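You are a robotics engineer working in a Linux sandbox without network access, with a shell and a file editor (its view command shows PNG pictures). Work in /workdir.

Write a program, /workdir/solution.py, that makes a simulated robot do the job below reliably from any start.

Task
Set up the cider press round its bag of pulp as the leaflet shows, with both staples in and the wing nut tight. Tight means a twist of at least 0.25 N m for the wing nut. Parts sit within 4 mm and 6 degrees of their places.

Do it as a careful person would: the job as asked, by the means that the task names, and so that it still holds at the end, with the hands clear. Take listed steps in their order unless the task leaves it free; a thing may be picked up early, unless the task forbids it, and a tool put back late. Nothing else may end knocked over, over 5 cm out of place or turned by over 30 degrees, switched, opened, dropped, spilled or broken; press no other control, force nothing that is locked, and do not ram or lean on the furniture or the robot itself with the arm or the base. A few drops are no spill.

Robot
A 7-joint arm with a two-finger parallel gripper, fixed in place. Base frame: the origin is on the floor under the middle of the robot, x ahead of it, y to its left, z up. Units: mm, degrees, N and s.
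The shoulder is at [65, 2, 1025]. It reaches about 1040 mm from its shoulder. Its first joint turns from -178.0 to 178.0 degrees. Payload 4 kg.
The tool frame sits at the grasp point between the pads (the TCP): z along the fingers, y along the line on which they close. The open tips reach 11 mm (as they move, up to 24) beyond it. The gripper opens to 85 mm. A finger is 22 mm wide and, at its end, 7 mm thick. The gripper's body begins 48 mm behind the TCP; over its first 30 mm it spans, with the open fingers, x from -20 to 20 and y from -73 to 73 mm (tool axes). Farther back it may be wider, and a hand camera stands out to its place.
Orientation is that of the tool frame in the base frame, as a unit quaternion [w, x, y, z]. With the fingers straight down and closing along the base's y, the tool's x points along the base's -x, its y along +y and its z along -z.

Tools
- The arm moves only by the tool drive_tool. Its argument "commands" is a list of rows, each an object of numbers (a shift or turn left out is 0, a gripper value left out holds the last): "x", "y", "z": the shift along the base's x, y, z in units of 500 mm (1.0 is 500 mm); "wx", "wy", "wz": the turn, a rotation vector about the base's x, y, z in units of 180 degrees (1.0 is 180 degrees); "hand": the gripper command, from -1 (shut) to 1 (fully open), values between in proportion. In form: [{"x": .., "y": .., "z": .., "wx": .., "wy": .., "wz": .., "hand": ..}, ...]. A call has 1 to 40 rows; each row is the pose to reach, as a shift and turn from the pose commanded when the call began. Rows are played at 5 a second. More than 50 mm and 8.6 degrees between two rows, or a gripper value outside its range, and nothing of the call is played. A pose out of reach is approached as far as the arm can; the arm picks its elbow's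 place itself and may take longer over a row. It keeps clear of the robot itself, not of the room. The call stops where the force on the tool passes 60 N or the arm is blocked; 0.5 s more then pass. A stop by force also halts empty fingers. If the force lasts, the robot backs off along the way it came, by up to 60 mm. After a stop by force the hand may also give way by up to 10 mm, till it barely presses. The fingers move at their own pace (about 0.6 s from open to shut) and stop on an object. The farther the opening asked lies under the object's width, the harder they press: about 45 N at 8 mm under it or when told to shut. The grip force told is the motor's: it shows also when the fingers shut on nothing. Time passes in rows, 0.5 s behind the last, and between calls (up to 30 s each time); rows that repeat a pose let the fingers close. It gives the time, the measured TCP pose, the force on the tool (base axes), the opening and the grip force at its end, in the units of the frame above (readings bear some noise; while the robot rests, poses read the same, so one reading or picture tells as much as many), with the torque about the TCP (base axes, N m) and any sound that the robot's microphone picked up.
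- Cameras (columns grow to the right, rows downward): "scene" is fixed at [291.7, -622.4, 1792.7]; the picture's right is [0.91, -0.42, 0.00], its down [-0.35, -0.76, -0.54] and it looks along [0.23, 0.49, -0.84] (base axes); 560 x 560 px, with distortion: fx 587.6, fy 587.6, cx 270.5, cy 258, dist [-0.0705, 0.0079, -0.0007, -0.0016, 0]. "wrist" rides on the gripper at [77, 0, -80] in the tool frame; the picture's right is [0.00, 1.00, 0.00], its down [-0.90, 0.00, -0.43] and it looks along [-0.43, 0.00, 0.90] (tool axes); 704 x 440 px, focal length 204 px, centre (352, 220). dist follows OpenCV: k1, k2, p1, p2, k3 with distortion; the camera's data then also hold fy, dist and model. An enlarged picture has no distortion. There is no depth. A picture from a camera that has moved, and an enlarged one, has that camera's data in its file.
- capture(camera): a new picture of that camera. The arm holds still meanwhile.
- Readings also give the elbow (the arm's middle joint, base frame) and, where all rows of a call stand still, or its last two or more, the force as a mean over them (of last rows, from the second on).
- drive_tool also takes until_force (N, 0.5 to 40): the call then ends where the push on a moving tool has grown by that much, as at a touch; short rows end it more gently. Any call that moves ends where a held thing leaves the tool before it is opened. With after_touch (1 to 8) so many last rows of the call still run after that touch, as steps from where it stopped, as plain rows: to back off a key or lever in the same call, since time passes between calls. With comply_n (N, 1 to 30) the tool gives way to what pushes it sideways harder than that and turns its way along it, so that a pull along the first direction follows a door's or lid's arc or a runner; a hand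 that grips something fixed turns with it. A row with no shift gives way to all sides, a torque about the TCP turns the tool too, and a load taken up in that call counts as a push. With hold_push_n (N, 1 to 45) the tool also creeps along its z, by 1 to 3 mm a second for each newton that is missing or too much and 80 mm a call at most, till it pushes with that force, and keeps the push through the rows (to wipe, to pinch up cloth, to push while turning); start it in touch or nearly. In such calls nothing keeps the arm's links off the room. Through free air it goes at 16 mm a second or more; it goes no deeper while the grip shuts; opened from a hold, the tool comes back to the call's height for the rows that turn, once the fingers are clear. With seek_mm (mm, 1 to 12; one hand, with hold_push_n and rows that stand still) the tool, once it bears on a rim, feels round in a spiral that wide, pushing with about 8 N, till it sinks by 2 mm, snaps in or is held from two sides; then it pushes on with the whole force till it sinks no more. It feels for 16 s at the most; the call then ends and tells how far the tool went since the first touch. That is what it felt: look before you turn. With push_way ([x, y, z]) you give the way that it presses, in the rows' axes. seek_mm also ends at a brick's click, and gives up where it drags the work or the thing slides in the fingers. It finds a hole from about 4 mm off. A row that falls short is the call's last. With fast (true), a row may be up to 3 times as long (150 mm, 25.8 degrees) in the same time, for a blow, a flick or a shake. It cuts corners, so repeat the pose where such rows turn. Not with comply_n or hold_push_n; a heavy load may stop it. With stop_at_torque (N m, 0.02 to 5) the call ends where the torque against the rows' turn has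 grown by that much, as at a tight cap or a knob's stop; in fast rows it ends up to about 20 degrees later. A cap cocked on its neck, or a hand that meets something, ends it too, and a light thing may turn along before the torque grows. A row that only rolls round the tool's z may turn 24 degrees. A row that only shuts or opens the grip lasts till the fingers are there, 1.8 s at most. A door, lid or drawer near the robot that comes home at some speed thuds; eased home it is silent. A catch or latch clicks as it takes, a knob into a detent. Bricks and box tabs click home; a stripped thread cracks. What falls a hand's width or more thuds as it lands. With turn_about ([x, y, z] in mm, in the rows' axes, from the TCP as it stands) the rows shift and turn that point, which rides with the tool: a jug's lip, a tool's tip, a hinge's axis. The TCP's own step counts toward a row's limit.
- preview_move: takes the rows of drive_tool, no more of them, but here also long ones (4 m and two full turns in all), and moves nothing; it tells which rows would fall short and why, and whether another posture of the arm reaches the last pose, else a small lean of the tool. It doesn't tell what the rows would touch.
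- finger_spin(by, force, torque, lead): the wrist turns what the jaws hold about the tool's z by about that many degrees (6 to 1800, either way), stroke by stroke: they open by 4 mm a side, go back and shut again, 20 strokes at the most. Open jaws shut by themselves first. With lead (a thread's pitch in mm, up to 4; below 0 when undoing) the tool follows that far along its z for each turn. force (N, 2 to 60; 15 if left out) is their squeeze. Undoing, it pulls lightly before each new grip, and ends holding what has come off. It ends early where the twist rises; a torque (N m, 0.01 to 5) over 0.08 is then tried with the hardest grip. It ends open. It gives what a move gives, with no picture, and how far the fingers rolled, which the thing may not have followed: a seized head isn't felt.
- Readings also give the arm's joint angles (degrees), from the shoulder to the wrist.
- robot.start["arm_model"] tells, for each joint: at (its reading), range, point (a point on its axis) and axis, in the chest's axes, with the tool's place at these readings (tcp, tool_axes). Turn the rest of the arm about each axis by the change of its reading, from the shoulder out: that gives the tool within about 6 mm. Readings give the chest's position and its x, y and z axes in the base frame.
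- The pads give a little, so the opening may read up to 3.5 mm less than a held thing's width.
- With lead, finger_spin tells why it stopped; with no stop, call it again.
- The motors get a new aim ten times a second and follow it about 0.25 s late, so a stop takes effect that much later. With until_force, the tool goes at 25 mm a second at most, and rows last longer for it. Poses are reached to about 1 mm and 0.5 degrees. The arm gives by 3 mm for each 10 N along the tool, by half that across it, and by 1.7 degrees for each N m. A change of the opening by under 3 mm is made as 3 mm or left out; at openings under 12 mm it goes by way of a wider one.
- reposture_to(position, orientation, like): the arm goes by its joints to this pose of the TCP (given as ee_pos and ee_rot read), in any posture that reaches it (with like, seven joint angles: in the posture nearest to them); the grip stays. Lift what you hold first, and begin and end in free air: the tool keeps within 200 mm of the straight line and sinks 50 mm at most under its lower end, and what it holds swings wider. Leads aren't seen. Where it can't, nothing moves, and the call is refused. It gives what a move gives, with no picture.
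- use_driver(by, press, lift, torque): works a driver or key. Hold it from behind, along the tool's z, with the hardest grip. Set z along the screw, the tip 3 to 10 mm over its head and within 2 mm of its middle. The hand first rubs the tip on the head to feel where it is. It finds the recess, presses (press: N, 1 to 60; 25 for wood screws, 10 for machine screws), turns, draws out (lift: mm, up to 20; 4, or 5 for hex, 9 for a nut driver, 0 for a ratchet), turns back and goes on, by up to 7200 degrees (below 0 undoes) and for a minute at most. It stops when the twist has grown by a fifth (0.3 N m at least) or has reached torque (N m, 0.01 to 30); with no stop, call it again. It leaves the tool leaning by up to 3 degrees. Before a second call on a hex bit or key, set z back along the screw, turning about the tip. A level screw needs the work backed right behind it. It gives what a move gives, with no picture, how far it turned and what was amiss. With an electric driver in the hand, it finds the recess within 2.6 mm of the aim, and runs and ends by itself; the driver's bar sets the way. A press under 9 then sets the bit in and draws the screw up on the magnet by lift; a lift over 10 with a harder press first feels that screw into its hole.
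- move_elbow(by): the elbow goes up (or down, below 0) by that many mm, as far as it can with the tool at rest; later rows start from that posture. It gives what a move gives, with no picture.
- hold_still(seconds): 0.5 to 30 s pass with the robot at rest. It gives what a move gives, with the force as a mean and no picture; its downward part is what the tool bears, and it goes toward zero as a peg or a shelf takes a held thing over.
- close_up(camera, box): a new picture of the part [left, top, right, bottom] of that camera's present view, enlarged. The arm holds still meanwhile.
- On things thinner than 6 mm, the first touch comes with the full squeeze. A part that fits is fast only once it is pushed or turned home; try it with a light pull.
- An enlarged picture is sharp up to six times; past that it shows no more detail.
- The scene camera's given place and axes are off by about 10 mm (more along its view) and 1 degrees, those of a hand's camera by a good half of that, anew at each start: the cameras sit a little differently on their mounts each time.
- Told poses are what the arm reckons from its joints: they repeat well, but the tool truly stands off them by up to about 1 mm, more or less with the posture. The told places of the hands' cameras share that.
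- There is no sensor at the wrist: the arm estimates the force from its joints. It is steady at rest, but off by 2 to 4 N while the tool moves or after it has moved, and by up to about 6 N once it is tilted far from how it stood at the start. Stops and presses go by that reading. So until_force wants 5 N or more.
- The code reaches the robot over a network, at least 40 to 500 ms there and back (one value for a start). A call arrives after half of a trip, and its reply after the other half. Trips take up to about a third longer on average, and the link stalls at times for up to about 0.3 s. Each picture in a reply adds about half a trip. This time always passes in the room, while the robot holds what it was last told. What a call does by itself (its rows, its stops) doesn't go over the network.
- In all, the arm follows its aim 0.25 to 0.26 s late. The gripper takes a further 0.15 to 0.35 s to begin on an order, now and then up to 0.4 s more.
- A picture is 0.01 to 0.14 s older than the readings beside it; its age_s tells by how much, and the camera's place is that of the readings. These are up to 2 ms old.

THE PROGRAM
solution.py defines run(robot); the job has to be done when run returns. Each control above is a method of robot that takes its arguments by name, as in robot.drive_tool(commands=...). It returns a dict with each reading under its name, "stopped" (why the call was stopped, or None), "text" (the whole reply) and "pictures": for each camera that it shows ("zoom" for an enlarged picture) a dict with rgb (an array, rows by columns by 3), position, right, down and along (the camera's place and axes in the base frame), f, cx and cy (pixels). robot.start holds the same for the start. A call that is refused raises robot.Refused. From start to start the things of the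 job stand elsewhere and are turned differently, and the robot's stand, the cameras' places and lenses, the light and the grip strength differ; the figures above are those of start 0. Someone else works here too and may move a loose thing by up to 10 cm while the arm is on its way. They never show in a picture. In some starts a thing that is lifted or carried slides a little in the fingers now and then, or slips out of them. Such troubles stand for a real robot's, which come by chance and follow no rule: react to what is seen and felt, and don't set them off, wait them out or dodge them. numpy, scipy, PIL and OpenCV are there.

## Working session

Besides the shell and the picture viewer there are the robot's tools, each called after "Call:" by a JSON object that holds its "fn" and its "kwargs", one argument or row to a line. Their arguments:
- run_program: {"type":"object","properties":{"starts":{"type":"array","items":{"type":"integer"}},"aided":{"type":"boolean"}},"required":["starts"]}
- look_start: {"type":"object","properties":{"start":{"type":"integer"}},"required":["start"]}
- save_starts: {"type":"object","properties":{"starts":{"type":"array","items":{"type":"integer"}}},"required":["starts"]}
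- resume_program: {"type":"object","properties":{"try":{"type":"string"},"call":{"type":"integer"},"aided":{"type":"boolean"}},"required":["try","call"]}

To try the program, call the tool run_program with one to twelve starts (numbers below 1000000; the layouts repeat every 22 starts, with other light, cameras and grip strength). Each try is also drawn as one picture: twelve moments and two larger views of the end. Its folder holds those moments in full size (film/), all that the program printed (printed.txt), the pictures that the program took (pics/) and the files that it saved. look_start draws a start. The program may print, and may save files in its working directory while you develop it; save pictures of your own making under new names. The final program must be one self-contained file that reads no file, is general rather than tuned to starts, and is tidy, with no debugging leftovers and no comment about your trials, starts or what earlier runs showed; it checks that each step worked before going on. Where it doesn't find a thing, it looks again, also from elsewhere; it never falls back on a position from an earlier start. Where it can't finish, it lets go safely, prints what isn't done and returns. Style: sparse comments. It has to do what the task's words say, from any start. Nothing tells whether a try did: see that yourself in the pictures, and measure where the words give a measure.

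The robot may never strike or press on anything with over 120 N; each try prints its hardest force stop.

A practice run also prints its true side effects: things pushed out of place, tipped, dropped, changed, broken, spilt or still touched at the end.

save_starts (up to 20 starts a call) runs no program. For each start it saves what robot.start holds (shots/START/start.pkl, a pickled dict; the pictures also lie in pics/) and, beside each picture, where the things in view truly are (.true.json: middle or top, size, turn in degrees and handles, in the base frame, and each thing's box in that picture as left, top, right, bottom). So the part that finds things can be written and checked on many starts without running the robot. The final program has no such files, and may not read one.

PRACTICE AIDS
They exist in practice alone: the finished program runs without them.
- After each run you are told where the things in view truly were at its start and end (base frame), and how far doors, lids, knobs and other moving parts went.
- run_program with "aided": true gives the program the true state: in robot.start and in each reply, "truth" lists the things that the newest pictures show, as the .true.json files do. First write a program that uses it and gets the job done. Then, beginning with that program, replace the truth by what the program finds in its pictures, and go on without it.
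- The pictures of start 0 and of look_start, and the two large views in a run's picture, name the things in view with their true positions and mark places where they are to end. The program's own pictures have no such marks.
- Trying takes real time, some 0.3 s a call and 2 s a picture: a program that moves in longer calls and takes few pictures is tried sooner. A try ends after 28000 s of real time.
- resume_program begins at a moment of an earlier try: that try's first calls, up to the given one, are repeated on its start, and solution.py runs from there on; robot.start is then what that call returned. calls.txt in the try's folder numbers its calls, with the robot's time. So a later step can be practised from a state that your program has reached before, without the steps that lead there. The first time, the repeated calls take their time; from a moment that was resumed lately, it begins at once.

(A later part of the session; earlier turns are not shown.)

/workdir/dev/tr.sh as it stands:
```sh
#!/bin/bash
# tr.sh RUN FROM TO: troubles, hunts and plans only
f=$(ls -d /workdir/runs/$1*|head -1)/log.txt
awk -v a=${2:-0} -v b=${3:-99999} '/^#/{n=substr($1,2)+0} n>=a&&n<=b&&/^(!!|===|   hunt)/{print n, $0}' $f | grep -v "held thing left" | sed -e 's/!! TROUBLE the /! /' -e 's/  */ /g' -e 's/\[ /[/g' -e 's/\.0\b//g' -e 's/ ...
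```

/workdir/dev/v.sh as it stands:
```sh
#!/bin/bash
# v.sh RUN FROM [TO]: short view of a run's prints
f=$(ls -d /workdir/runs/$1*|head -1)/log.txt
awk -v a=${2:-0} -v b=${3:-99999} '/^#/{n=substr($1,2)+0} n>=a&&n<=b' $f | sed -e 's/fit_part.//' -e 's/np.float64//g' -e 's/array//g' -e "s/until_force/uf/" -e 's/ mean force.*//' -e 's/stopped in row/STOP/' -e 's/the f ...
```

```bash
cd /workdir/dev; W=230 ./tr.sh 022_start2; f(){ W=260 ./v.sh $@ | grep -v "look_round.* t\|t[0-9]* .*look_round\|back_off\|grasp/go\|plan .* inf\|drift" | sed -e 's/work.advance.//' -e 's/ M\[.*\] gap/ gap/' -e 's/ gf [0-9.]*//' | cut -c1-175; }; f 022_start2 96 104 | grep -v "plan st"; f 022_start2 150 158 | grep -v "plan st"; ./v.sh 022_start2 150 158 | grep pic | tail -3 | cut -c1-14
```

```text
67 !! INJECT staple at [497 179 857]
67 ! staple left the fingers
75 hunt staple 0.38 [613 81 816] lie 0; 0.31 [621 70 898] lie 0; 0.24 [411 120 747] lie 1 3s TRUE [([497, -180, 772], -90, 0), ([498, 181, 772], -90, 0)]
75 hunt staple 0.35 [499 180 799] lie 0; 0.30 [619 67 894] lie 0; 0.25 [413 58 754] lie 1 9s TRUE [([497, -180, 772], -90, 0), ([498, 181, 772], -90, 0)]
103 ! staple is not where it was
111 hunt staple 0.38 [604 80 874] lie 1; 0.34 [623 70 895] lie 0; 0.32 [622 78 892] lie 0 2s TRUE [([497, -180, 772], -90, 0), ([498, 181, 772], -90, 0)]
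111 hunt staple 0.40 [628 67 882] lie 0; 0.40 [629 67 882] lie 0; 0.27 [412 59 749] lie 1 8s TRUE [([497, -180, 772], -90, 0), ([498, 181, 772], -90, 0)]
142 !! INJECT staple at [634 -85 957]
142 ! staple left the fingers
150 hunt staple 0.34 [544 0 884] lie 1; 0.30 [578 -65 867] lie 1; 0.28 [595 -71 859] lie 1 3s TRUE [([578, -81, 788], -37, 90), ([525, -1, 870], 90, 0)]
150 hunt staple 0.64 [576 -72 777] lie 0; 0.51 [585 -84 773] lie 0; 0.50 [585 -84 773] lie 0 8s TRUE [([578, -81, 788], -37, 90), ([525, -1, 870], 90, 0)]
156 ! staple is out of reach
#96 pic39 ance/find_lost/hunt/look_round/look_down
#98 pic40 ance/find_lost/hunt/look_round/look_down
#100 pic41 ance/find_lost/hunt/look_round/look_down
 fit staple 0.61 moved [-3. -0.3 -5.9] [2.7 2.4 0.4] at [495.7 179.7 792.7] yaw -90.6 tilt 9.9
#101 t253 take/travel/unwind n0 {'by': 250} p[399.5 289.9 1082.2] F[1. 2.2 0.8] gap 26.1 q[70 21 24 78 12 85 -86] out of reach, approached as far as the arm can: row 1
#102 t259 take/travel/go/go n26 p[478.5 182.1 919.5] F[1.5 0.4 0.4] gap 26.1 q[26 23 0 103 5 47 61] 
#103 pic42 take/grasp
 fit staple 0.33 moved [0.1 -1. -0. ] [-0. 0. -0.] at [495.7 178.8 792.7] yaw -90.6 tilt 9.9
!! TROUBLE the staple is not where it was
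#150 pic58 ance/find_lost/hunt/look_round/look_down
 fit half lid 0.62 moved [0.2 -0.3 0. ] [-0. 0. -0.1] at [474.5 -318.3 757.4] yaw -167.6 tilt 0.0
 fit notched block 0.89 moved [0.1 0. -0. ] [0. -0. -0.] at [584. 199.8 753.4] yaw 0.7 tilt 0.0
 fit pressure plate 0.74 moved [0.4 -0.7 0. ] [0. -0. 0.1] at [574.7 -305.8 751.4] yaw -0.4 tilt 0.0
 fit staple 0.35 moved [-4.1 -1.9 -0.7] [-0.3 2.7 -1.1] at [700.7 -2.9 869.9] yaw 88.9 tilt 2.6
 fit staple 0.40 moved [-1.2 2.3 -1.2] [-1.3 -0.7 0.8] at [495.7 -178.7 771.3] yaw 90.9 tilt 1.4
 hunt staple 0.34 [544. 0. 884.] lie 1; 0.30 [578. -65. 867.] lie 1; 0.28 [595. -71. 859.] lie 1 3s TRUE [([578.0, -81.0, 788.0], -37.0, 90), ([525.0, -1.0, 870.0], 90.0, 0)]
 hunt staple 0.64 [576. -72. 777.] lie 0; 0.51 [585. -84. 773.] lie 0; 0.50 [585. -84. 773.] lie 0 8s TRUE [([578.0, -81.0, 788.0], -37.0, 90), ([525.0, -1.0, 870.0], 90.0, 0)
#152 pic59 ance/find_lost/hunt/look_round/look_down
#154 pic60 ance/find_lost/hunt/look_round/look_down
#156 pic61 ance/find_lost/hunt/look_round/look_down
 fit staple 0.74 moved [-2.4 -1.7 0.4] [-3. -1.9 -1.4] at [573.5 -73.7 777.8] yaw -35.7 tilt 4.9
 fit staple 0.62 moved [-0.1 -0.2 0.3] [0.6 -0.3 0.5] at [573.5 -73.9 777.6] yaw -35.3 tilt 5.4
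!! TROUBLE the staple is out of reach
#158 t412 withdraw/rise/go/go n2 p[545.3 73.2 1061.6] F[0.4 2.2 -0.8] gap 26.1 q[29 27 14 72 14 85 -86] 
Stopped: the staple is out of reach. Not fitted: staple, half lid, half lid, notched block, notched block, plain block, plain block, pressure plate, wing nut
mount [2.8 2.5 7.5] [-0. -0.7 0.2] press (([614.9, -1. , 740.4]), (0.053519669253457684)) cpu 66
#152 pic59 anc
#154 pic60 anc
#156 pic61 anc
```

```bash
cd /workdir; ls; wc -l src/*; ls runs | tail -20
```

```text
dev
pics
runs
shots
solution.py
src
src_bak2
src_bak3
src_bak4
start0
  191 src/a_geo.py
  196 src/b_parts.py
  435 src/c_see.py
  174 src/d_arm.py
  808 src/e_job.py
 1804 total
017_start6
017_start8
018_start0
018_start6
019_start0
019_start2
019_start7
019_start9
020_start1
020_start4
020_start5
020_start9
021_start1
021_start14
021_start4
021_start9
022_start10
022_start12
022_start2
022_start20
```

```bash
cd /workdir; cat src/a_geo.py src/b_parts.py
```

```text
"""Sets up the cider press: basket halves, staples, half lids, blocks, pressure plate, wing nut."""
import contextlib
import functools
import itertools

import cv2
import numpy as np
from numpy.linalg import inv, norm
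from scipy.ndimage import gaussian_filter1d, maximum_filter1d
from scipy.spatial import cKDTree
from scipy.spatial.transform import Rotation

# ---------------------------------------------------------------- geometry (mm, degrees, 4x4 poses)

UP = np.array([0.0, 0.0, 1.0])


def unit(v):
    v = np.asarray(v, float)
    return v / np.maximum(norm(v, axis=-1, keepdims=True), 1e-9)


def wrap(angle, period=360.0):
    return (angle + period / 2) % period - period / 2


def rotation(vector):
    return cv2.Rodrigues(np.radians(np.asarray(vector, float)))[0]


def rotvec(R):
    return Rotation.from_matrix(R[:3, :3]).as_rotvec(degrees=True)


def frame(R, p):
    T = np.eye(4)
    T[:3, :3], T[:3, 3] = R, p
    return T


def pose(x=0.0, y=0.0, z=0.0, yaw=0.0):
    return frame(rotation([0, 0, yaw]), [x, y, z])


def apply(T, points):
    return np.asarray(points, float) @ T[:3, :3].T + T[:3, 3]


def shifted(T, shift):
    return frame(T[:3, :3], T[:3, 3] + shift)


def turned(T, vector, about=None):
    about = T[:3, 3] if about is None else about
    R = rotation(vector)
    return frame(R @ T[:3, :3], about + R @ (T[:3, 3] - about))


def yaw_of(T):
    return np.degrees(np.arctan2(T[1, 0], T[0, 0]))


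def angle_between(a, b):
    return np.degrees(np.arccos(np.clip(unit(a) @ unit(b), -1, 1)))


def prism(outline, z0, z1, top=None):
    ends = (outline, z0), (outline if top is None else top, z1)
    return np.array([np.c_[o, np.full(len(o), z)] for o, z in ends], float)


def box(x0, x1, y0, y1, z0, z1):
    return prism([(x0, y0), (x1, y0), (x1, y1), (x0, y1)], z0, z1)


def arc(r, angles, x=0.0, y=0.0):
    return np.c_[x + r * np.cos(np.radians(angles)), y + r * np.sin(np.radians(angles))]


def drum(r, z0, z1, x=0.0, y=0.0, n=32, top=None):
    angles = np.arange(n) * 360 / n
    return prism(arc(r, angles, x, y), z0, z1, arc(top or r, angles, x, y))


def band(r0, r1, z0, z1, angles):
    inner, outer = arc(r0, angles), arc(r1, angles)
    return [prism([inner[k], outer[k], outer[k + 1], inner[k + 1]], z0, z1) for k in range(len(angles) - 1)]


def round_about(solids, *yaws):
    return [apply(pose(yaw=yaw), s) for yaw in yaws for s in solids]


def face_normals(solid):
    """Outward normals of a prism's sides, then of its two ends, and a point on each."""
    middle = solid.mean((0, 1))
    ahead = np.roll(solid, -1, axis=1)
    sides = np.cross(ahead[0] - solid[0], solid[1] - solid[0])
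    normals = unit(np.vstack([sides, np.cross(solid - middle, ahead - middle).sum(1)]))
    at = np.vstack([solid[0], solid[:, 0]])
    return normals * np.sign(((at - middle) * normals).sum(1))[:, None], at


def surface_points(solids, step):
    points = []
    for s in solids:
        loop = np.hstack([np.linspace(s[:, k - 1], s[:, k], int(norm(s[0, k] - s[0, k - 1]) / step) + 1,
                                      endpoint=False).swapaxes(0, 1) for k in range(s.shape[1])])
        points.append(np.linspace(loop[0], loop[1], int(norm(loop[1, 0] - loop[0, 0]) / step) + 2).reshape(-1, 3))
        for end in loop:
            rings = int(norm(end - end.mean(0), axis=1).min() / step) + 1
            points.append(np.linspace(end.mean(0), end, rings, endpoint=False).reshape(-1, 3))
    points = np.vstack(points)
    return points[np.unique(np.round(points / (0.5 * step)), axis=0, return_index=True)[1]]


class Shape:
    """A union of convex prisms with points along its edges; marks are rims drawn on a face."""

    def __init__(self, solids, marks=(), step=3.0):
        self.solids = solids
        faces = [face_normals(s) for s in solids]
        self.planes = np.vstack([np.c_[n, -(n * at).sum(1)] for n, at in faces]).astype(np.float32)
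        ends = np.cumsum([0] + [len(n) for n, _ in faces])
        self.faces = [slice(a, b) for a, b in zip(ends, ends[1:])]
        self.corners = np.vstack([s.reshape(-1, 3) for s in solids])
        self.middle = (self.corners.min(0) + self.corners.max(0)) / 2
        self.radius = norm(self.corners - self.middle, axis=1).max()
        self.marks, self.step = marks, step

    def skin(self):
        return surface_points(self.solids, 6.0)

    def edges(self):
        """Rows of point, direction and the normals of the two faces; and which rows are marks."""
        rows, marked = [], []
        for k, s in enumerate([*self.solids, *self.marks]):
            normals, n, mark = face_normals(s)[0], s.shape[1], k >= len(self.solids)
            for i in range(n):
                lines = [(s[1, i], s[1, (i + 1) % n], n + 1), (s[0, i], s[0, (i + 1) % n], n),
                         (s[0, i], s[1, i], (i - 1) % n)]
                for a, b, other in lines[:1 if mark else 3]:
                    count = max(1, round(norm(b - a) / self.step))
                    rows += [(a + (b - a) * (j + 0.5) / count, unit(b - a), normals[i], normals[other])
                             for j in range(count)]
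                    marked += [mark] * count
        rows, marked = np.array(rows), np.array(marked)
        point, _, one, two = rows.swapaxes(0, 1)
        flush = np.zeros(len(rows), bool)
        for f, g in ((one, two), (two, one)):
            beyond = point + 0.6 * unit(g - f * (f * g).sum(1, keepdims=True))
            flush |= (self.distance(beyond - 0.25 * f) < 0) & (self.distance(beyond + 0.25 * f) > 0)
        keep = marked | ~(flush & ((one * two).sum(1) < 0.85)) & (self.distance(point) > -0.2)
        return rows[keep], marked[keep]

    def distance(self, points):
        """A lower bound of each point's distance from the shape, negative inside."""
        d = self.planes[:, :3] @ points.astype(np.float32).T + self.planes[:, 3:]
        return np.min([d[faces].max(0) for faces in self.faces], axis=0)

    def field(self):
        """The distances on a coarse grid round the shape, and its first corner."""
        low, high = self.corners.min(0) - 90, self.corners.max(0) + 90
        grid = np.stack(np.meshgrid(*(np.arange(a, b, 8) for a, b in zip(low, high)), indexing='ij'), -1)
        return np.array([self.distance(sheet.reshape(-1, 3)) for sheet in grid]).reshape(grid.shape[:3]), low

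    def least_distance(self, points, limit):
        field, low = self.field
        cells = np.clip(((points - low) / 8 + 0.5).astype(int), 0, np.array(field.shape) - 1)
        rough = field[tuple(cells.T)]
        near = rough < min(limit + 7, rough.min() + 14)
        return min(limit, float(self.distance(points[near]).min())) if near.any() else limit

    def hides(self, points, eye, grow=-0.3):
        a = self.planes[:, :3] @ points.astype(np.float32).T + (self.planes[:, 3:] - np.float32(grow))
        b = (self.planes[:, :3] @ eye + self.planes[:, 3] - grow).astype(np.float32)[:, None]
        t = a / np.where(a == b, 1e-6, a - b)
        enter, leave = np.where(b < a, t, 0), np.where(b < a, 1, np.where(a > 0, -1, np.where(b > 0, t, 1)))
        return np.any([enter[faces].max(0, initial=0) < leave[faces].min(0, initial=1) for faces in self.faces], axis=0)

    def visible_edges(self, eye):
        rows, marked = self.edges
        point, _, one, two = rows.swapaxes(0, 1)
        front1, front2 = (((eye - point) * n).sum(1) > 0 for n in (one, two))
        crease = front1 & ((one * two).sum(1) < 0.85)
        rows = rows[np.where(marked, front2, (front1 ^ front2) | crease)]
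        return rows[~self.hides(rows[:, 0], eye)]


# ---------------------------------------------------------------- the parts, the press and the hand

TABLE = 740.0
TRAY_FLOOR, BASKET_TOP, BAG_TOP, SPINDLE_TOP = 32.0, 134.0, 122.0, 220.0


def spread(points, count):
    chosen, gaps = [0], np.full(len(points), np.inf)
    while len(chosen) < count:
        gaps = np.minimum(gaps, norm(points - points[chosen[-1]], axis=1))
        chosen.append(int(gaps.argmax()))
    return points[chosen]


class Kind:
    """A sort of thing: its shape, the colours of its solids, its own turn of symmetry, its grips
    (point, closing direction, width, cost) and its places in the frame of the press. It arrives so far
    aside from the spindle, then nearer, and is lined up at the entry height over its place. Tipped lists the
    other ways it can lie, the easiest to right first; let go with a lean under righting, it falls upright."""

    def __init__(self, name, shape, colours, period=360, grips=(), places=(), entry=15, aside=(0, 0), tipped=(), righting=0):
        self.name, self.shape, self.period, self.places = name, shape, period, places
        self.entry, self.aside, self.righting = entry, aside, righting
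        self.rests = [self.grounded(frame(rotation(turn), 0) @ pose(*-shape.middle), 0) for turn in ([0, 0, 0], *tipped)]
        self.grips = [(np.array(at, float), unit(axis), width, cost) for at, axis, width, cost in grips]
        self.spots = {}
        for colour, solids, count in colours:
            skins = [(surface_points([s], 6.0), s.mean((0, 1))) for s in solids]
            self.spots[colour] = spread(np.vstack([p + 3.5 * unit(middle - p) for p, middle in skins]), count)

    def bottom(self, T):
        return apply(T, self.shape.corners)[:, 2].min()

    def grounded(self, T, height):
        return shifted(T, (height - self.bottom(T)) * UP)


def level(angle):
    return np.append(arc(1, angle)[0], 0)


def make_press():
    guide = box(81.5, 90, -8, 8, TRAY_FLOOR, 41)
    guide[1, [0, 3], 0] = 85
    rim = band(104, 108.6, TRAY_FLOOR, 46, np.arange(0, 361, 10))
    spout = box(-134.5, -108.6, -13.8, 13.8, 26.5, 36.5)
    feet = round_about([box(108, 131.5, -13.6, 13.6, 0, 4.7)], 0, 120, 240)
    bag = [drum(62, TRAY_FLOOR, 40, top=64.5), drum(64.5, 40, 72, top=66), drum(66, 72, 108, top=65),
           drum(65, 108, BAG_TOP, top=60.1)]
    solids = [drum(108.6, 26.5, TRAY_FLOOR, n=36), *rim, spout, *feet, *bag,
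              drum(7.8, BAG_TOP, 214, n=24), drum(7.8, 214, SPINDLE_TOP, n=24, top=5.3),
              *round_about([drum(7.25, 4.7, 11.1, x=120, n=6)], 0, 120, 240),
              *round_about([guide], 40, 90, 140, 220, 270, 320),
              *round_about([box(68, 86, -1.1, 1.1, TRAY_FLOOR, 40)], 0, 180)]
    return Kind('press', Shape(solids), [('red', rim, 18), ('red', rim + feet + [spout], 30), ('wood', bag[2:], 10)])


def make_half():
    staves = round_about([box(70.45, 78.95, -9.6, 9.6, 0, 102)], *range(-80, 81, 20))
    hoops = [s for z in (15, 80.3) for s in band(78.95, 81.6, z, z + 13.8, np.linspace(-86, 86, 13))]
    lugs = [box(2.2, 20, side * 78, side * 99, 80.5, 102) for side in (1, -1)]
    fins = [box(2.7, 7, side * 56.4, side * 70.4, 93.8, 102) for side in (1, -1)]
    holes = [drum(3.8, 101.9, 102, 11, side * 90.1, n=12) for side in (1, -1)]
    grips = [(74.7 * level(a) + 99 * UP, level(a), 11, abs(a) / 15) for a in range(-60, 61, 20)]
    grips += [(74.7 * level(a) + 55 * UP, level(a), 10, 9) for a in (-80, 80)]
    return Kind('basket half', Shape(staves + hoops + lugs + fins, holes, step=4.0),
                [('wood', staves, 36), ('dark', lugs, 6)], 360, grips,
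                [pose(z=TRAY_FLOOR, yaw=yaw) for yaw in (90, -90)], aside=(50, 3),
                tipped=[(0, 90, 0), (0, -90, 0), (180, 0, 0)], righting=20)


def make_staple():
    corners = (13, 19, 0), (-13, 19, 90), (-13, 3, 180), (13, 3, 270)
    head = prism(np.vstack([arc(3, a + np.arange(0, 91, 30), x, z) for x, z, a in corners]), -4, 4)[:, :, [0, 2, 1]]
    legs = [drum(3, -29.6, 0.5, x, n=12) for x in (11, -11)]
    grips = [((0, 0, 12), (0, 1, 0), 8, 0), ((0, 0, 15), (1, 0, 0), 32, 4), ((0, 0, -20), (1, 0, 0), 28, 7)]
    grips += [((x, 0, -3.8), (0, 0, 1), 52, 6 + abs(x) / 3) for x in (0, 11, -11)]
    return Kind('staple', Shape([head, *legs], step=1.5), [('steel', [head], 16)], 180, grips,
                [pose(x, 0, BASKET_TOP, 90) for x in (-90, 90)], entry=38, tipped=[(90, 0, 0)])


def make_lid():
    board = prism(arc(67.6, np.linspace(-82, 82, 17)), 0, 16)
    grips = [((48, 0, 27), level(a), 15, 0) for a in range(0, 180, 15)] + [((38.5, 0, 8), (1, 0, 0), 58, 9)]
    grips += [((x, side * y, 8), (0, 0, 1), 16, 3) for x, y in ((52, 30), (25, 50)) for side in (1, -1)]
    return Kind('half lid', Shape([board, drum(7.5, 16, 34, x=47.8, n=16)]), [('wood', [board], 24)], 360, grips,
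                [pose(0, side * 0.6, BAG_TOP, side * 90) for side in (1, -1)], entry=20, aside=(28, 8),
                tipped=[(0, -90, 0), (0, -150, 0)], righting=65)


def make_notched():
    solids = [box(-56, 56, -12, 12, 0, 20)] + [box(a, b, -12, 12, 20, 26) for a, b in ((-56, -37), (-11, 11), (37, 56))]
    grips = [((x, 0, 14), (0, 1, 0), 24, abs(x) / 30) for x in (-44, -30, -24, 0, 24, 30, 44)]
    grips += [((x, 0, 13), (0, 0, 1), 26, 2) for x in (-46, 0, 46)]
    return Kind('notched block', Shape(solids), [('wood', solids[:1], 20)], 180, grips,
                [pose(x, 0, BAG_TOP + 16, 90) for x in (28, -28)], aside=(22, 0),
                tipped=[(0, 90, 0), (180, 0, 0), (90, 0, 0)], righting=30)


def make_plain():
    solids = [box(-52, 52, -12, 12, 0, 24)]
    grips = [((x, 0, 17), (0, 1, 0), 24, abs(x) / 30) for x in (-42, -33, -24, 0, 24, 33, 42)]
    return Kind('plain block', Shape(solids), [('green', solids, 20)], 180, grips,
                [pose(0, y, BAG_TOP + 36) for y in (24, -24)], aside=(22, 0), tipped=[(0, 90, 0)], righting=30)


def make_plate():
    solids = [drum(34, 0, 6), drum(16.8, 6, 22)]
    grips = [((0, 0, z), level(a), width, cost) for z, width, cost in ((16, 34, 0), (3, 68, 9)) for a in range(0, 180, 15)]
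    return Kind('pressure plate', Shape(solids, [drum(8.8, 21.9, 22)], step=2.0), [('dark', solids[:1], 20)], 0, grips,
                [pose(z=BAG_TOP + 60)], entry=50, tipped=[(180, 0, 0)], righting=70)


def make_nut():
    wing = prism([(15, 5), (48.3, 19), (48.3, 30), (40, 36), (15, 22.6)], -4, 4)[:, :, [0, 2, 1]]
    solids = [drum(16, 0, 23.7), *round_about([wing], 0, 180)]
    grips = [((0, 0, 14), level(90 + a), 32, (a / 14) ** 2) for a in (0, 20, -20, 35, -35)]
    grips += [((side * 34, 0, 22.8), (-side * 0.43, 0, 0.9), 18, 3) for side in (1, -1)]
    return Kind('wing nut', Shape(solids, [drum(8.2, 23.6, 23.7)], step=2.0), [('red', solids, 20)], 180, grips,
                [pose(z=BAG_TOP + 82)], entry=28, tipped=[(89, 11, -11), (89, -11, 11)], righting=30)


def make_holder():
    block = box(-23.8, 23.8, -12, 12, 0, 36)
    return Kind('staple holder', Shape([block], step=2.0), [('brown', [box(-23.8, 23.8, -12, 12, 0, 24)], 16)], 180)


def make_leaflet():
    sheet, foot = (apply(turned(np.eye(4), [0, 30, 0]), box(0, 1, -214, 214, 1, top)) for top in (305, 40))
    return Kind('leaflet', Shape([sheet], step=6.0), [('white', [foot], 50)])


PRESS, HOLDER, LEAFLET = make_press(), make_holder(), make_leaflet()
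HALF, STAPLE, LID, NOTCHED = make_half(), make_staple(), make_lid(), make_notched()
PLAIN, PLATE, NUT = make_plain(), make_plate(), make_nut()
CAMERA = frame(np.array([[0, 1, 0], [-0.9026, 0, -0.4305], [-0.4305, 0, 0.9026]]).T, [77, 0, -80.4])


def fingertip(gap):
    """How far the finger ends reach past the TCP at this opening."""
    return np.sqrt(57.15 ** 2 - (gap / 2 - 5.5) ** 2) - 32.3


@functools.lru_cache(maxsize=None)
def pad_shape(gap):
    y, z = gap / 2 + 0.3, fingertip(gap)
    outline = [(-11, z - 37.5), (11, z - 37.5), (11, z - 4), (10, z - 1.3), (7, z), (-7, z), (-10, z - 1.3), (-11, z - 4)]
    return Shape(round_about([prism(outline, y, y + 6.6)[:, :, [0, 2, 1]]], 0, 180), step=1.5)


@functools.lru_cache(maxsize=None)
def hand_shape(gap, wrist=True):
    def link(outline, half_width):
        return prism(cv2.convexHull(np.float32(outline))[:, 0], -half_width, half_width)[:, :, [2, 0, 1]]

    def pivots(*places):
        return np.vstack([arc(6, np.arange(0, 360, 60), *p) for p in places])

    y, z = gap / 2, fingertip(gap)
    finger = [box(-11, 11, y, y + 7.5, z - 38, z),
              link([(y + 7, z - 5), (y + 14, z - 9), (y + 14, z - 50), (y + 7, z - 50)], 7),
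              link(pivots((y + 7.5, z - 44.5), (y + 25.5, z - 51), (62, -87), (30, -84)), 13.5),
              link(pivots((y + 2, z - 55), (13, -77)), 19.5)]
    palm = [box(-20, 20, -30, 30, -80, -52), drum(39, -145, -72, n=12)]
    behind = [drum(47, -300, -145, n=12), box(55, 100, -22, 22, -118, -72), box(40, 100, -46, 46, -190, -148),
              box(-68, -35, -22, 22, -130, -78)]
    return Shape(round_about(finger, 0, 180) + palm + (behind if wrist else []))


class Thing:
    def __init__(self, kind, T, holder=None):
        self.kind, self.T, self.holder, self.place = kind, T, holder, None

    def bounds(self, margin):
        low, high = self.kind.shape.corners.min(0) - margin, self.kind.shape.corners.max(0) + margin
        return apply(self.T, list(itertools.product(*zip(low, high))))

    @property
    def middle(self):
        return apply(self.T, self.kind.shape.middle)

    @property
    def lie(self):
        """Which of its kind's rests the thing is nearest to; 0 is upright."""
        return int(np.argmax(self.rest_axes()[..., 2].max(1)))

    def rest_axes(self):
        """For each rest, and its twin by symmetry, the direction in the room that would point up."""
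        twin = [-1, -1, 1] if self.kind.period == 180 else 1
        return np.array([[rest[2, :3], rest[2, :3] * twin] for rest in self.kind.rests]) @ self.T[:3, :3].T

    def laid_flat(self, height):
        """The nearest pose in which the thing rests on a level top."""
        up = max(self.rest_axes()[self.lie], key=lambda axis: axis[2])
        return self.kind.grounded(turned(self.T, angle_between(up, UP) * unit(np.cross(up, UP)), self.middle), height)
```

```bash
cd /workdir; cat src/c_see.py
```

```text
# ---------------------------------------------------------------- seeing

# How a fit may move a thing (three shifts, three turns): the spans it searches, then the spreads it allows.
ON_TABLE = (8, 8, 0, 0, 0, 7), (10, 10, 0.05, 0.02, 0.02, 10)
UNCALIBRATED = (7, 7, 14, 0, 0, 0), (10, 10, 10, 0.7, 0.7, 10)
IN_HAND = (5, 0, 5, 0, 8, 0), (4, 0.6, 4, 2, 8, 2)
END_ON = (0, 0, 4, 0, 0, 0), (0.15, 0.4, 3, 0.5, 0.3, 0.5)
ON_PRESS = (4, 4, 0, 0, 0, 5), (4, 4, 2, 2, 2, 5)
MEASURED = (3, 3, 0, 0, 0, 3), (2, 2, 0.4, 0.6, 0.6, 2)
ASKEW = (4, 4, 6, 0, 0, 0), (4, 4, 4, 5, 5, 5)
FOUND = 0.42


def ramp(x, zero, one):
    return np.clip((x - zero) / (one - zero), 0, 1)


class View:
    """One picture of the hand camera; mount is where the camera truly sits against its told place."""

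    def __init__(self, picture, gap, mount):
        self.rgb = picture['rgb']
        self.size = np.array(self.rgb.shape[1::-1])
        self.f, self.centre = picture['f'], np.array([picture['cx'], picture['cy']]) - 0.5
        axes = np.array([picture['right'], picture['down'], picture['along']]).T
        self.told = frame(Rotation.from_matrix(axes).as_matrix(), picture['position'])
        self.tool, self.gap = self.told @ inv(CAMERA), round(gap * 2) / 2
        self.T = self.told @ mount
        self.tone = cv2.GaussianBlur(np.log(self.rgb.astype(np.float32) + 25), (0, 0), 0.8)

    @property
    def eye(self):
        return self.T[:3, 3]

    def project(self, points):
        q = (points - self.eye) @ self.T[:3, :3]
        return self.centre + self.f * q[..., :2] / np.maximum(q[..., 2:], 1)

    def holds(self, uv, margin=3):
        return ((uv > margin) & (uv < self.size - 1 - margin)).all(-1)

    def shows(self, thing, others=None):
        """Whether some of the thing is in the picture; given others, whether most of it is, unhidden."""
        points = apply(thing.T, thing.kind.shape.corners)
        inside = self.holds(self.project(points))
        return inside.mean() > 0.25 if others is None else (inside & ~self.blocked(points, others)).mean() > 0.7

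    def blocked(self, points, things):
        hidden = np.zeros(len(points), bool)
        for shape, T in [(hand_shape(self.gap, False), self.tool)] + [(t.kind.shape, t.T) for t in things]:
            rays, reach = points - self.eye, apply(T, shape.middle) - self.eye
            nearest = rays * np.clip(rays @ reach / (rays * rays).sum(1), 0, 1)[:, None]
            near = ~hidden & (norm(nearest - reach, axis=1) < shape.radius)
            if near.any():
                hidden[near] = shape.hides(apply(inv(T), points[near]), apply(inv(T), self.eye), 0.5)
        return hidden

    def open_area(self, things):
        """Mask of the pixels that neither the fingers nor these things cover."""
        mask = np.ones(self.size[::-1], np.uint8)
        for shape, T in [(hand_shape(self.gap, False), self.tool)] + [(t.kind.shape, t.T) for t in things]:
            for solid in shape.solids:
                uv = np.clip(self.project(apply(T, solid.reshape(-1, 3))), -20000, 20000)
                cv2.fillConvexPoly(mask, cv2.convexHull(uv.round().astype(np.int32)), 0)
        return cv2.erode(mask, np.ones((5, 5), np.uint8))

    def colours(self):
        """How much each pixel looks like each material, judged against the grey of the table."""
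        log = np.log(cv2.GaussianBlur(self.rgb.astype(np.float32), (0, 0), 0.7) + 10)
        a, b, light = log[..., 0] - log[..., 1], log[..., 1] - log[..., 2], log.mean(2)
        grey = (self.open_area([]) > 0) & (abs(a) < 0.3) & (b > -0.2) & (b < 0.35) & (light > 3.9)
        for _ in range(2):
            ref = [np.median(c[grey]) if grey.any() else 0 for c in (a, b, light)]
            grey &= (abs(a - ref[0]) < 0.07) & (abs(b - ref[1]) < 0.1)
        a, b, light = a - ref[0], b - ref[1], light - ref[2]
        plain = ramp(abs(a), 0.18, 0.1) * ramp(abs(b), 0.22, 0.14)
        return {'red': ramp(a - 0.5 * np.maximum(b, 0), 0.34, 0.5),
                'wood': ramp(a + 0.1 * (self.rgb[..., 0] > 235), 0.0, 0.08) * ramp(b, 0.1, 0.2) * ramp(a - b, 0.3, 0.18),
                'green': ramp(a, -0.08, -0.18),
                'steel': 0.55 + 0.45 * ramp(abs(a), 0.25, 0.15) * ramp(abs(b), 0.3, 0.18),
                'dark': ramp(light, -0.3, -0.55) * plain,
                'brown': ramp(a, 0.08, 0.16) * ramp(a, 0.52, 0.42) * ramp(light, -0.1, -0.3) * ramp(b - a, 0.06, -0.02),
                'white': ramp(light, 0.1, 0.25) * plain}

    def slopes(self, uv, across, steps):
        """The picture's contrast at these steps (px) across a line through each point."""
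        steps = np.r_[steps[0] - 1, steps, steps[-1] + 1]
        strip = 0
        for side in (-1.5, 0, 1.5):
            xy = (uv + side * across[:, ::-1] * [1, -1])[:, None] + steps[None, :, None] * across[:, None]
            strip = strip + cv2.remap(self.tone, xy.astype(np.float32), None, cv2.INTER_LINEAR,
                                      borderMode=cv2.BORDER_REPLICATE) / 3
        return norm(strip[:, 2:] - strip[:, :-2], axis=2)


class Match:
    """The edges of a shape at a pose, each paired with the best edge within reach (mm) in a view."""

    def __init__(self, shape, T, view, reach, others=None):
        rows = shape.visible_edges(apply(inv(T), view.eye))
        points, along = apply(T, rows[:, 0]), rows[:, 1] @ T[:3, :3].T
        keep = view.holds(view.project(points))
        if others is not None:
            keep[keep] = ~view.blocked(points[keep], others)
        rays = unit(points - view.eye)
        keep &= norm(np.cross(rays, along), axis=1) > 0.3
        self.points, self.count = points[keep], int(keep.sum())
        self.way = unit(np.cross(rays[keep], along[keep]))
        self.miss = self.weight = self.met = np.zeros(0)
        if not self.count:
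            return
        uv = view.project(self.points)
        line = view.project(self.points + 0.2 * along[keep]) - uv
        across = unit(line[:, ::-1] * [1, -1])
        self.slant = np.arctan2(across[:, 1], across[:, 0])
        self.scale = ((view.project(self.points + 0.2 * self.way) - uv) * across).sum(1) / 0.2
        pixels = max(2.0, reach * np.median(abs(self.scale)))
        steps = np.arange(-int(pixels) - 1, int(pixels) + 2)
        slope = view.slopes(uv, across, steps)
        self.peaks = slope[:, 1:-1] * (slope[:, 1:-1] >= slope[:, :-2]) * (slope[:, 1:-1] >= slope[:, 2:])
        best = (np.sqrt(self.peaks) * np.exp(-0.7 * (steps[1:-1] / pixels) ** 2)).argmax(1)
        before, at, after = (slope[np.arange(self.count), best + k] for k in range(3))
        offset = steps[1:-1][best] + np.clip(0.5 * (before - after) / np.minimum(before - 2 * at + after, -1e-6), -0.5, 0.5)
        strength = self.peaks[np.arange(self.count), best]
        self.miss = offset / self.scale
        self.met = (strength > 0.05) & ((abs(offset) < 1.0) | (abs(self.miss) < 0.6))
        self.weight = (ramp(strength, 0.02, 0.15) / (1 + (offset / max(0.7, 0.35 * pixels)) ** 2) ** 2
                       * min(1, 150 / self.count) / (0.3 ** 2 + (0.5 / self.scale) ** 2))

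    def jacobian(self, about, axes):
        return np.c_[self.way @ axes, np.radians(np.cross(self.points - about, self.way) @ axes)]


def nudged(T, step, about, axes):
    return shifted(turned(T, axes @ step[3:], about), axes @ step[:3])


def sweep(thing, views, others, spans, axes):
    """Of a grid of shifts and turns within these spans, takes the one that lays most edges on edges."""
    grid = np.array(list(itertools.product(*[np.linspace(-s, s, 15) if s else [0] for s in spans])))
    reach = norm(spans[:3]) + np.radians(norm(spans[3:])) * thing.kind.shape.radius
    score = -1e-3 * norm(grid, axis=1)
    for m in (Match(thing.kind.shape, thing.T, view, reach, others) for view in views):
        if m.count:
            some = np.arange(0, m.count, m.count // 250 + 1)
            blur = max(0.7, max(spans[:3]) / 12 * np.median(abs(m.scale)))
            proof = gaussian_filter1d(np.sqrt(ramp(m.peaks, 0.03, 0.3)), blur, axis=1)
            offsets = (m.jacobian(thing.middle, axes) * m.scale[:, None])[some] @ grid.T + proof.shape[1] / 2
            score = score + blur * proof[some[:, None], np.clip(offsets.astype(int), 0, proof.shape[1] - 1)].sum(0)
    thing.T = nudged(thing.T, grid[score.argmax()], thing.middle, axes)


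def fit(thing, views, others=(), freedom=ON_TABLE, axes=np.eye(3)):
    """Moves the thing until its edges lie on those in the views; returns the share that does."""
    spans, sigma = np.array(freedom, float)
    if not thing.kind.period:
        spans[3:] *= abs(thing.T[:3, 2] @ axes) < 0.9
    views = [v for v in views if v.shows(thing)]
    if spans.any():
        sweep(thing, views, others, spans, axes)
    stiffness, total = 1 / np.square(sigma), np.zeros(6)
    for reach in (2.5, 2, 1.5, 1):
        H, g = np.diag(stiffness), -stiffness * total
        for view in views:
            m = Match(thing.kind.shape, thing.T, view, reach, others)
            J = m.jacobian(thing.middle, axes)
            H, g = H + J.T @ (J * m.weight[:, None]), g + J.T @ (m.weight * m.miss)
        step = np.linalg.solve(H, g)
        thing.T, total = nudged(thing.T, step, thing.middle, axes), total + step
    return agreement(thing, views, others)


def drift(things, view, others):
    """How far these things, taken as one, appear shifted from where they are known to be."""
    shift = np.zeros(3)
    for reach in (2, 1.5, 1):
        H, g = np.eye(3), -shift
        for thing in things:
            m = Match(thing.kind.shape, shifted(thing.T, shift), view, reach, [t for t in others if t is not thing])
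            H, g = H + m.way.T @ (m.way * m.weight[:, None]), g + m.way.T @ (m.weight * m.miss)
        shift = shift + np.linalg.solve(H, g)
    return shift


def agreement(thing, views, others=()):
    met = np.concatenate([[]] + [Match(thing.kind.shape, thing.T, v, 1.0, others).met for v in views])
    return met.sum() / (len(met) + 10)


def colour_share(thing, views, others=()):
    colour, spots = next(iter(thing.kind.spots.items()))
    points, seen = apply(thing.T, spots), []
    for view in views:
        uv = view.project(points)
        uv = uv[view.holds(uv) & ~view.blocked(points, others)].round().astype(int)
        seen += list(view.colours[colour][uv[:, 1], uv[:, 0]])
    return sum(seen) / (len(seen) + 1)


def confirm(thing, views, others, freedom=ON_TABLE):
    """Scores a thing near its known pose by edges and colour, and refines that pose if it is there."""
    seen = Thing(thing.kind, thing.T)
    score = fit(seen, views, others, freedom) * np.sqrt(colour_share(seen, views, others))
    if score > FOUND:
        thing.T = seen.T
    return score


def fit_held(thing, view):
    """Fits a thing in the fingers, searching wider and wider for as long as it fits poorly."""
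    axes = view.tool[:3, :3]
    if thing.kind is STAPLE and angle_between(thing.T[:3, 2], -axes[:, 2]) < 25:
        if (score := fit(thing, [view], (), END_ON, axes)) > 0.55:
            return score
    start, best = thing.T, (fit(thing, [view], (), IN_HAND, axes), thing.T)
    for spans in ((14, 0, 14, 0, 24, 0), (0, 5, 0, 20, 0, 20), (8, 0, 8, 0, 50, 0), (0, 0, 0, 12, 12, 55)):
        for T in (start, best[1]) if best[0] < 0.62 else ():
            thing.T = T
            fit(thing, [view], (), (spans, (4, 2, 4, 5, 8, 5)), axes)
            best = max(best, (fit(thing, [view], (), IN_HAND, axes), thing.T), key=lambda b: b[0])
    score, thing.T = best
    return score


def face_press(press, view):
    """Turns the press to where its feet and spout are seen; returns the share of its edges that fit."""
    spots = np.vstack([[[x, y, 28] for x in (-117, -123, -129) for y in (-9, -3, 3, 9)],
                       *round_about([[[x, y, 4] for x in (114, 121, 128) for y in (-10, 10)]], 0, 120, 240)])
    yaws = np.arange(0, 360, 2)
    uv = view.project(np.array([apply(press.T @ pose(yaw=yaw), spots) for yaw in yaws]))
    red = cv2.remap(view.colours['red'], uv.astype(np.float32), None, cv2.INTER_LINEAR).mean(1)
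    options = []
    for _ in range(3):
        option = Thing(PRESS, press.T @ pose(yaw=yaws[red.argmax()]))
        options.append((fit(option, [view], (), UNCALIBRATED), red.max(), option.T))
        red[abs(wrap(yaws - yaws[red.argmax()])) < 15] = 0
    score, _, press.T = max(options, key=lambda o: o[0] + 0.2 * o[1])
    return score


def find_pads(view):
    """The finger pads as this view shows them, whatever the camera's mount."""
    found = []
    for shift in [np.zeros(3), *(6 * np.eye(3)), *(-6 * np.eye(3))]:
        pads = Thing(Kind('pads', pad_shape(view.gap), []), shifted(view.tool, shift))
        for span in (7, 2):
            score = fit(pads, [view], None, ((span, span, span, 0, 0, 0), (5, 5, 5, 0.6, 0.6, 0.6)), view.T[:3, :3])
        found.append((score, pads))
    return max(found, key=lambda f: f[0])


def calibrate(press, sights, mount):
    """Fits the press and the camera's mount together. A sight is a view and a thing (the press or
    the pads) as found in that view alone; its edges are paired there."""
    stiffness, pairs = 1 / np.square([50, 50, 50, 0.02, 0.02, 50, 20, 20, 20, 2, 2, 2]), []
    for view, thing in sights:
        m = Match(thing.kind.shape, thing.T, view, 1.2, () if thing.kind is PRESS else None)
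        rays = unit(apply(inv(view.T), m.points + m.way * m.miss[:, None]))
        pairs.append((view, thing.kind is PRESS, m, apply(inv(thing.T), m.points), rays, m.way @ view.T[:3, :3]))
    for _ in range(8):
        H, g = np.diag(stiffness), -stiffness * np.r_[np.zeros(6), mount[:3, 3], rotvec(mount)]
        for view, fixed, m, points, rays, ways in pairs:
            T = view.told @ mount
            m.points, m.way = apply(press.T if fixed else view.tool, points), ways @ T[:3, :3].T
            reach = m.points - T[:3, 3]
            miss = ((norm(reach, axis=1)[:, None] * rays @ T[:3, :3].T - reach) * m.way).sum(1)
            J = np.c_[fixed * m.jacobian(press.T[:3, 3], np.eye(3)), -m.jacobian(T[:3, 3], T[:3, :3])]
            weight = m.weight * (1 if fixed else 0.2)
            H, g = H + J.T @ (J * weight[:, None]), g + J.T @ (weight * miss)
        step = np.linalg.solve(H, g)
        press.T = nudged(press.T, step[:6], press.T[:3, 3], np.eye(3))
        mount = mount @ frame(rotation(step[9:]), step[6:9])
    for view, _ in sights:
        view.T = view.told @ mount
    return mount


class Search:
    """Finds things on a level patch (its frame and x, y limits) by colour, then by their edges."""
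    CELL, PAD = 3.0, 95

    def __init__(self, views, patch, limits, known):
        self.views, self.patch, self.known = views, patch, list(known)
        margin = self.CELL * self.PAD
        self.xs, self.ys = (np.arange(a - margin, b + margin, self.CELL) for a, b in (limits[:2], limits[2:]))
        self.cover([])

    def cover(self, things):
        self.known += things
        self.open, self.layers = [v.open_area(self.known).astype(np.float32) for v in self.views], {}

    def layer(self, colour, height):
        """How well the views agree that this colour is at each cell of this level."""
        if (colour, height) not in self.layers:
            cells = apply(self.patch, np.stack(np.meshgrid(self.xs, self.ys, [height], indexing='ij'), -1)[:, :, 0])
            seen, value = [], []
            for view, area in zip(self.views, self.open):
                uv = view.project(cells).astype(np.float32)
                seen.append(cv2.remap(area, uv, None, cv2.INTER_NEAREST))
                value.append(cv2.remap(view.colours[colour], uv, None, cv2.INTER_LINEAR))
            seen, value = np.array(seen), np.array(value)
            mean = (seen * value).sum(0) / np.maximum(seen.sum(0), 1)
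            least = (value + 1 - seen).min(0)
            layer = np.where(seen.any(0), (mean + np.minimum(least, mean)) / 2, 0.25)
            self.layers[colour, height] = cv2.GaussianBlur(layer, (0, 0), 0.8)
        return self.layers[colour, height]

    def guesses(self, kind, count):
        skin = kind.shape.skin
        low, high = skin.min(0) - 12, skin.max(0) + 12
        grid = np.mgrid[low[0]:high[0]:2, low[1]:high[1]:2].reshape(2, -1).T
        away, nearest = cKDTree(skin[:, :2]).query(grid, 12)
        ring = np.c_[grid, skin[nearest, 2].mean(1)][abs(away[:, 0] - 6) < 1]
        ring = spread(ring[ring[:, 2] < 80], 32)
        groups = [(colour, spots, 0.3 if k else 1.0) for k, (colour, spots) in enumerate(kind.spots.items())]
        total = sum(weight for _, _, weight in groups)
        groups.append((groups[0][0], ring, -0.6))
        period, step = max(kind.period, 1), min(10, 450 / kind.shape.radius)
        yaws = np.arange(-50, 50, step) if kind is LEAFLET else np.arange(0, period, step)
        nx, ny = len(self.xs) - 2 * self.PAD, len(self.ys) - 2 * self.PAD
        scores = np.zeros((len(yaws), nx, ny), np.float32)
        for score, yaw in zip(scores, yaws):
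            for colour, spots, weight in groups:
                for x, y, z in apply(pose(yaw=yaw), spots):
                    i, j = self.PAD + round(x / self.CELL), self.PAD + round(y / self.CELL)
                    score += weight / total / len(spots) * self.layer(colour, 6 * round(z / 6))[i:i + nx, j:j + ny]
        for _ in range(count):
            k, i, j = np.unravel_index(scores.argmax(), scores.shape)
            if scores[k, i, j] < 0.2:
                return
            yield self.patch @ pose(self.xs[self.PAD + i], self.ys[self.PAD + j], 0, yaws[k])
            near = abs(wrap(yaws - yaws[k], period)) < 3.1 * step
            scores[near, max(i - 4, 0):i + 5, max(j - 4, 0):j + 5] = 0

    def best(self, kind, tries=5, freedom=ON_TABLE):
        found = [(0.0, None)]
        for T in self.guesses(kind, tries):
            thing = Thing(kind, T)
            edges = fit(thing, self.views, self.known, freedom)
            if gap_between(thing.kind.shape.skin, thing.T, self.known) > -4:
                found.append((edges * np.sqrt(colour_share(thing, self.views, self.known)), thing))
                if found[-1][0] > 0.66:
                    break
        return max(found, key=lambda f: f[0])


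class Hunt:
    """Finds a part that fell near a point of the table, however it lies and on whatever is there,
    by the edges that nothing known accounts for."""
    CELL, REACH, PAD, WAYS = 3.0, 42, 45, 8

    def __init__(self, views, centre, known):
        self.views, self.centre, self.known = views, centre, known
        self.proofs = [self.strange_edges(view) for view in views]
        size = 2 * (self.REACH + self.PAD) + 1
        points = np.vstack([apply(t.T, t.kind.shape.skin) for t in known]) - centre
        cells = np.clip((points[:, :2] / self.CELL).round().astype(int) + size // 2, 0, size - 1)
        heights = np.zeros((size, size), np.float32)
        np.maximum.at(heights, tuple(cells.T), points[:, 2])
        self.heights = cv2.erode(cv2.dilate(heights, np.ones((2, 2))), np.ones((3, 3)))

    def way_of(self, match):
        return np.round(match.slant / np.pi * self.WAYS).astype(int) % self.WAYS

    def strange_edges(self, view):
        """For each direction, a picture of how well an unexplained edge runs that way; one under the other."""
        scale = view.f / norm(self.centre - view.eye)
        dx, dy = (cv2.Sobel(view.tone, -1, *order) / 4 for order in ((1, 0), (0, 1)))
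        free = np.array([view.open_area([t for t in self.known if t.kind is LEAFLET])] * self.WAYS)
        for thing in self.known:
            m = Match(thing.kind.shape, thing.T, view, 1, [t for t in self.known if t is not thing])
            for uv, way in zip(view.project(m.points).round().astype(int).tolist(), self.way_of(m) if m.count else ()):
                for near in (way - 1, way, way + 1):
                    cv2.circle(free[near % self.WAYS], uv, round(2 * scale + 0.5), 0, -1)
        layers = []
        for angle, mask in zip(np.arange(self.WAYS) * np.pi / self.WAYS, free):
            c, s = np.float32([np.cos(angle), np.sin(angle)])
            proof = mask * ramp(norm(c * dx + s * dy, axis=2) - 1.5 * norm(c * dy - s * dx, axis=2), 0.02, 0.12)
            proof = cv2.GaussianBlur(cv2.dilate(proof, np.ones([round(2.5 * scale) | 1] * 2)), (0, 0), scale)
            layers.append(proof - 0.7 * cv2.GaussianBlur(proof, (0, 0), 10 * scale))
        return np.vstack(layers)

    def guess(self, kind, T):
        """The best spot for a part turned like this, on what lies below or under the tray: its score and pose."""
        under = apply(T, kind.shape.skin)
        under = spread(under[under[:, 2] < 30], 40)
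        n = 2 * self.REACH + 1
        z = np.max([self.heights[i:i + n, j:j + n] - up for (i, j), up in
                    zip((under[:, :2] / self.CELL).round().astype(int) + self.PAD, under[:, 2])] + [np.zeros((n, n))], axis=0)
        spots = np.c_[self.CELL * (np.indices((n, n)).reshape(2, -1).T - self.REACH), z.ravel()]
        beneath = spots[(spots[:, 2] > 0) & (spots[:, 2] < 48)] * [1, 1, 0]
        spots = np.vstack([spots, beneath] if kind is STAPLE else [spots]) + self.centre
        score = np.zeros(len(spots))
        for view, proof in zip(self.views, self.proofs):
            m = Match(kind.shape, shifted(T, self.centre), view, 1)
            if m.count:
                some = np.linspace(0, m.count - 1, 70).astype(int)
                a, b = (np.float32(p @ view.T[:3, :3]) for p in (spots - view.eye, m.points[some] - self.centre))
                zoom = np.float32(view.f) / np.maximum(a[:, None, 2] + b[:, 2], 1)
                u, v = (np.clip((a[:, None, k] + b[:, k]) * zoom + np.float32(view.centre[k]), 0, int(view.size[k]) - 1) for k in (0, 1))
                score += cv2.remap(proof, u, v + np.float32(self.way_of(m)[some] * view.size[1]), cv2.INTER_NEAREST).mean(1)
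        return score.max(), shifted(T, spots[score.argmax()])

    def settle(self, thing):
        for spans in ((5, 5, 0, 0, 0, 6), (0, 0, 14, 20, 20, 0), (3, 3, 0, 0, 0, 3)):
            score = fit(thing, self.views, self.known, (spans, ASKEW[1]))
        gap = min(gap_between(thing.kind.shape.skin, thing.T, self.known), thing.kind.bottom(thing.T) - self.centre[2])
        return score * np.sqrt(colour_share(thing, self.views, self.known)) * ramp(abs(gap), 9, 4)

    def candidates(self, kind, tilts):
        """Scores and fits of the part, from guesses for each way it can lie, at each of these tilts."""
        found = []
        for k, rest in enumerate(kind.rests):
            guesses, kept = [], []
            for tilt in tilts:
                leant = kind.grounded(turned(rest, tilt, np.zeros(3)), 0)
                span = 360 if any(tilt) or k and kind.period else max(kind.period, 1)
                guesses += [self.guess(kind, pose(yaw=yaw) @ leant) for yaw in np.arange(0, span, min(10, 300 / kind.shape.radius))]
            for _, T in sorted(guesses, key=lambda g: -g[0]):
                if len(kept) < 4 + len(tilts) and all(norm(rotvec(T @ inv(o))) > 12 or norm((T - o)[:3, 3]) > 20 for o in kept):
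                    kept.append(T)
            found += [(self.settle(thing), thing) for thing in (Thing(kind, T) for T in kept)]
        return found


def gap_between(points, T, things, limit=30.0):
    """The least distance from points given in the frame T to these things, up to the limit."""
    points = apply(T, points)
    low, high = points.min(0), points.max(0)
    for thing in things:
        if norm(np.clip(thing.middle, low, high) - thing.middle) < thing.kind.shape.radius + limit:
            limit = thing.kind.shape.least_distance(apply(inv(thing.T), points), limit)
    return limit
```

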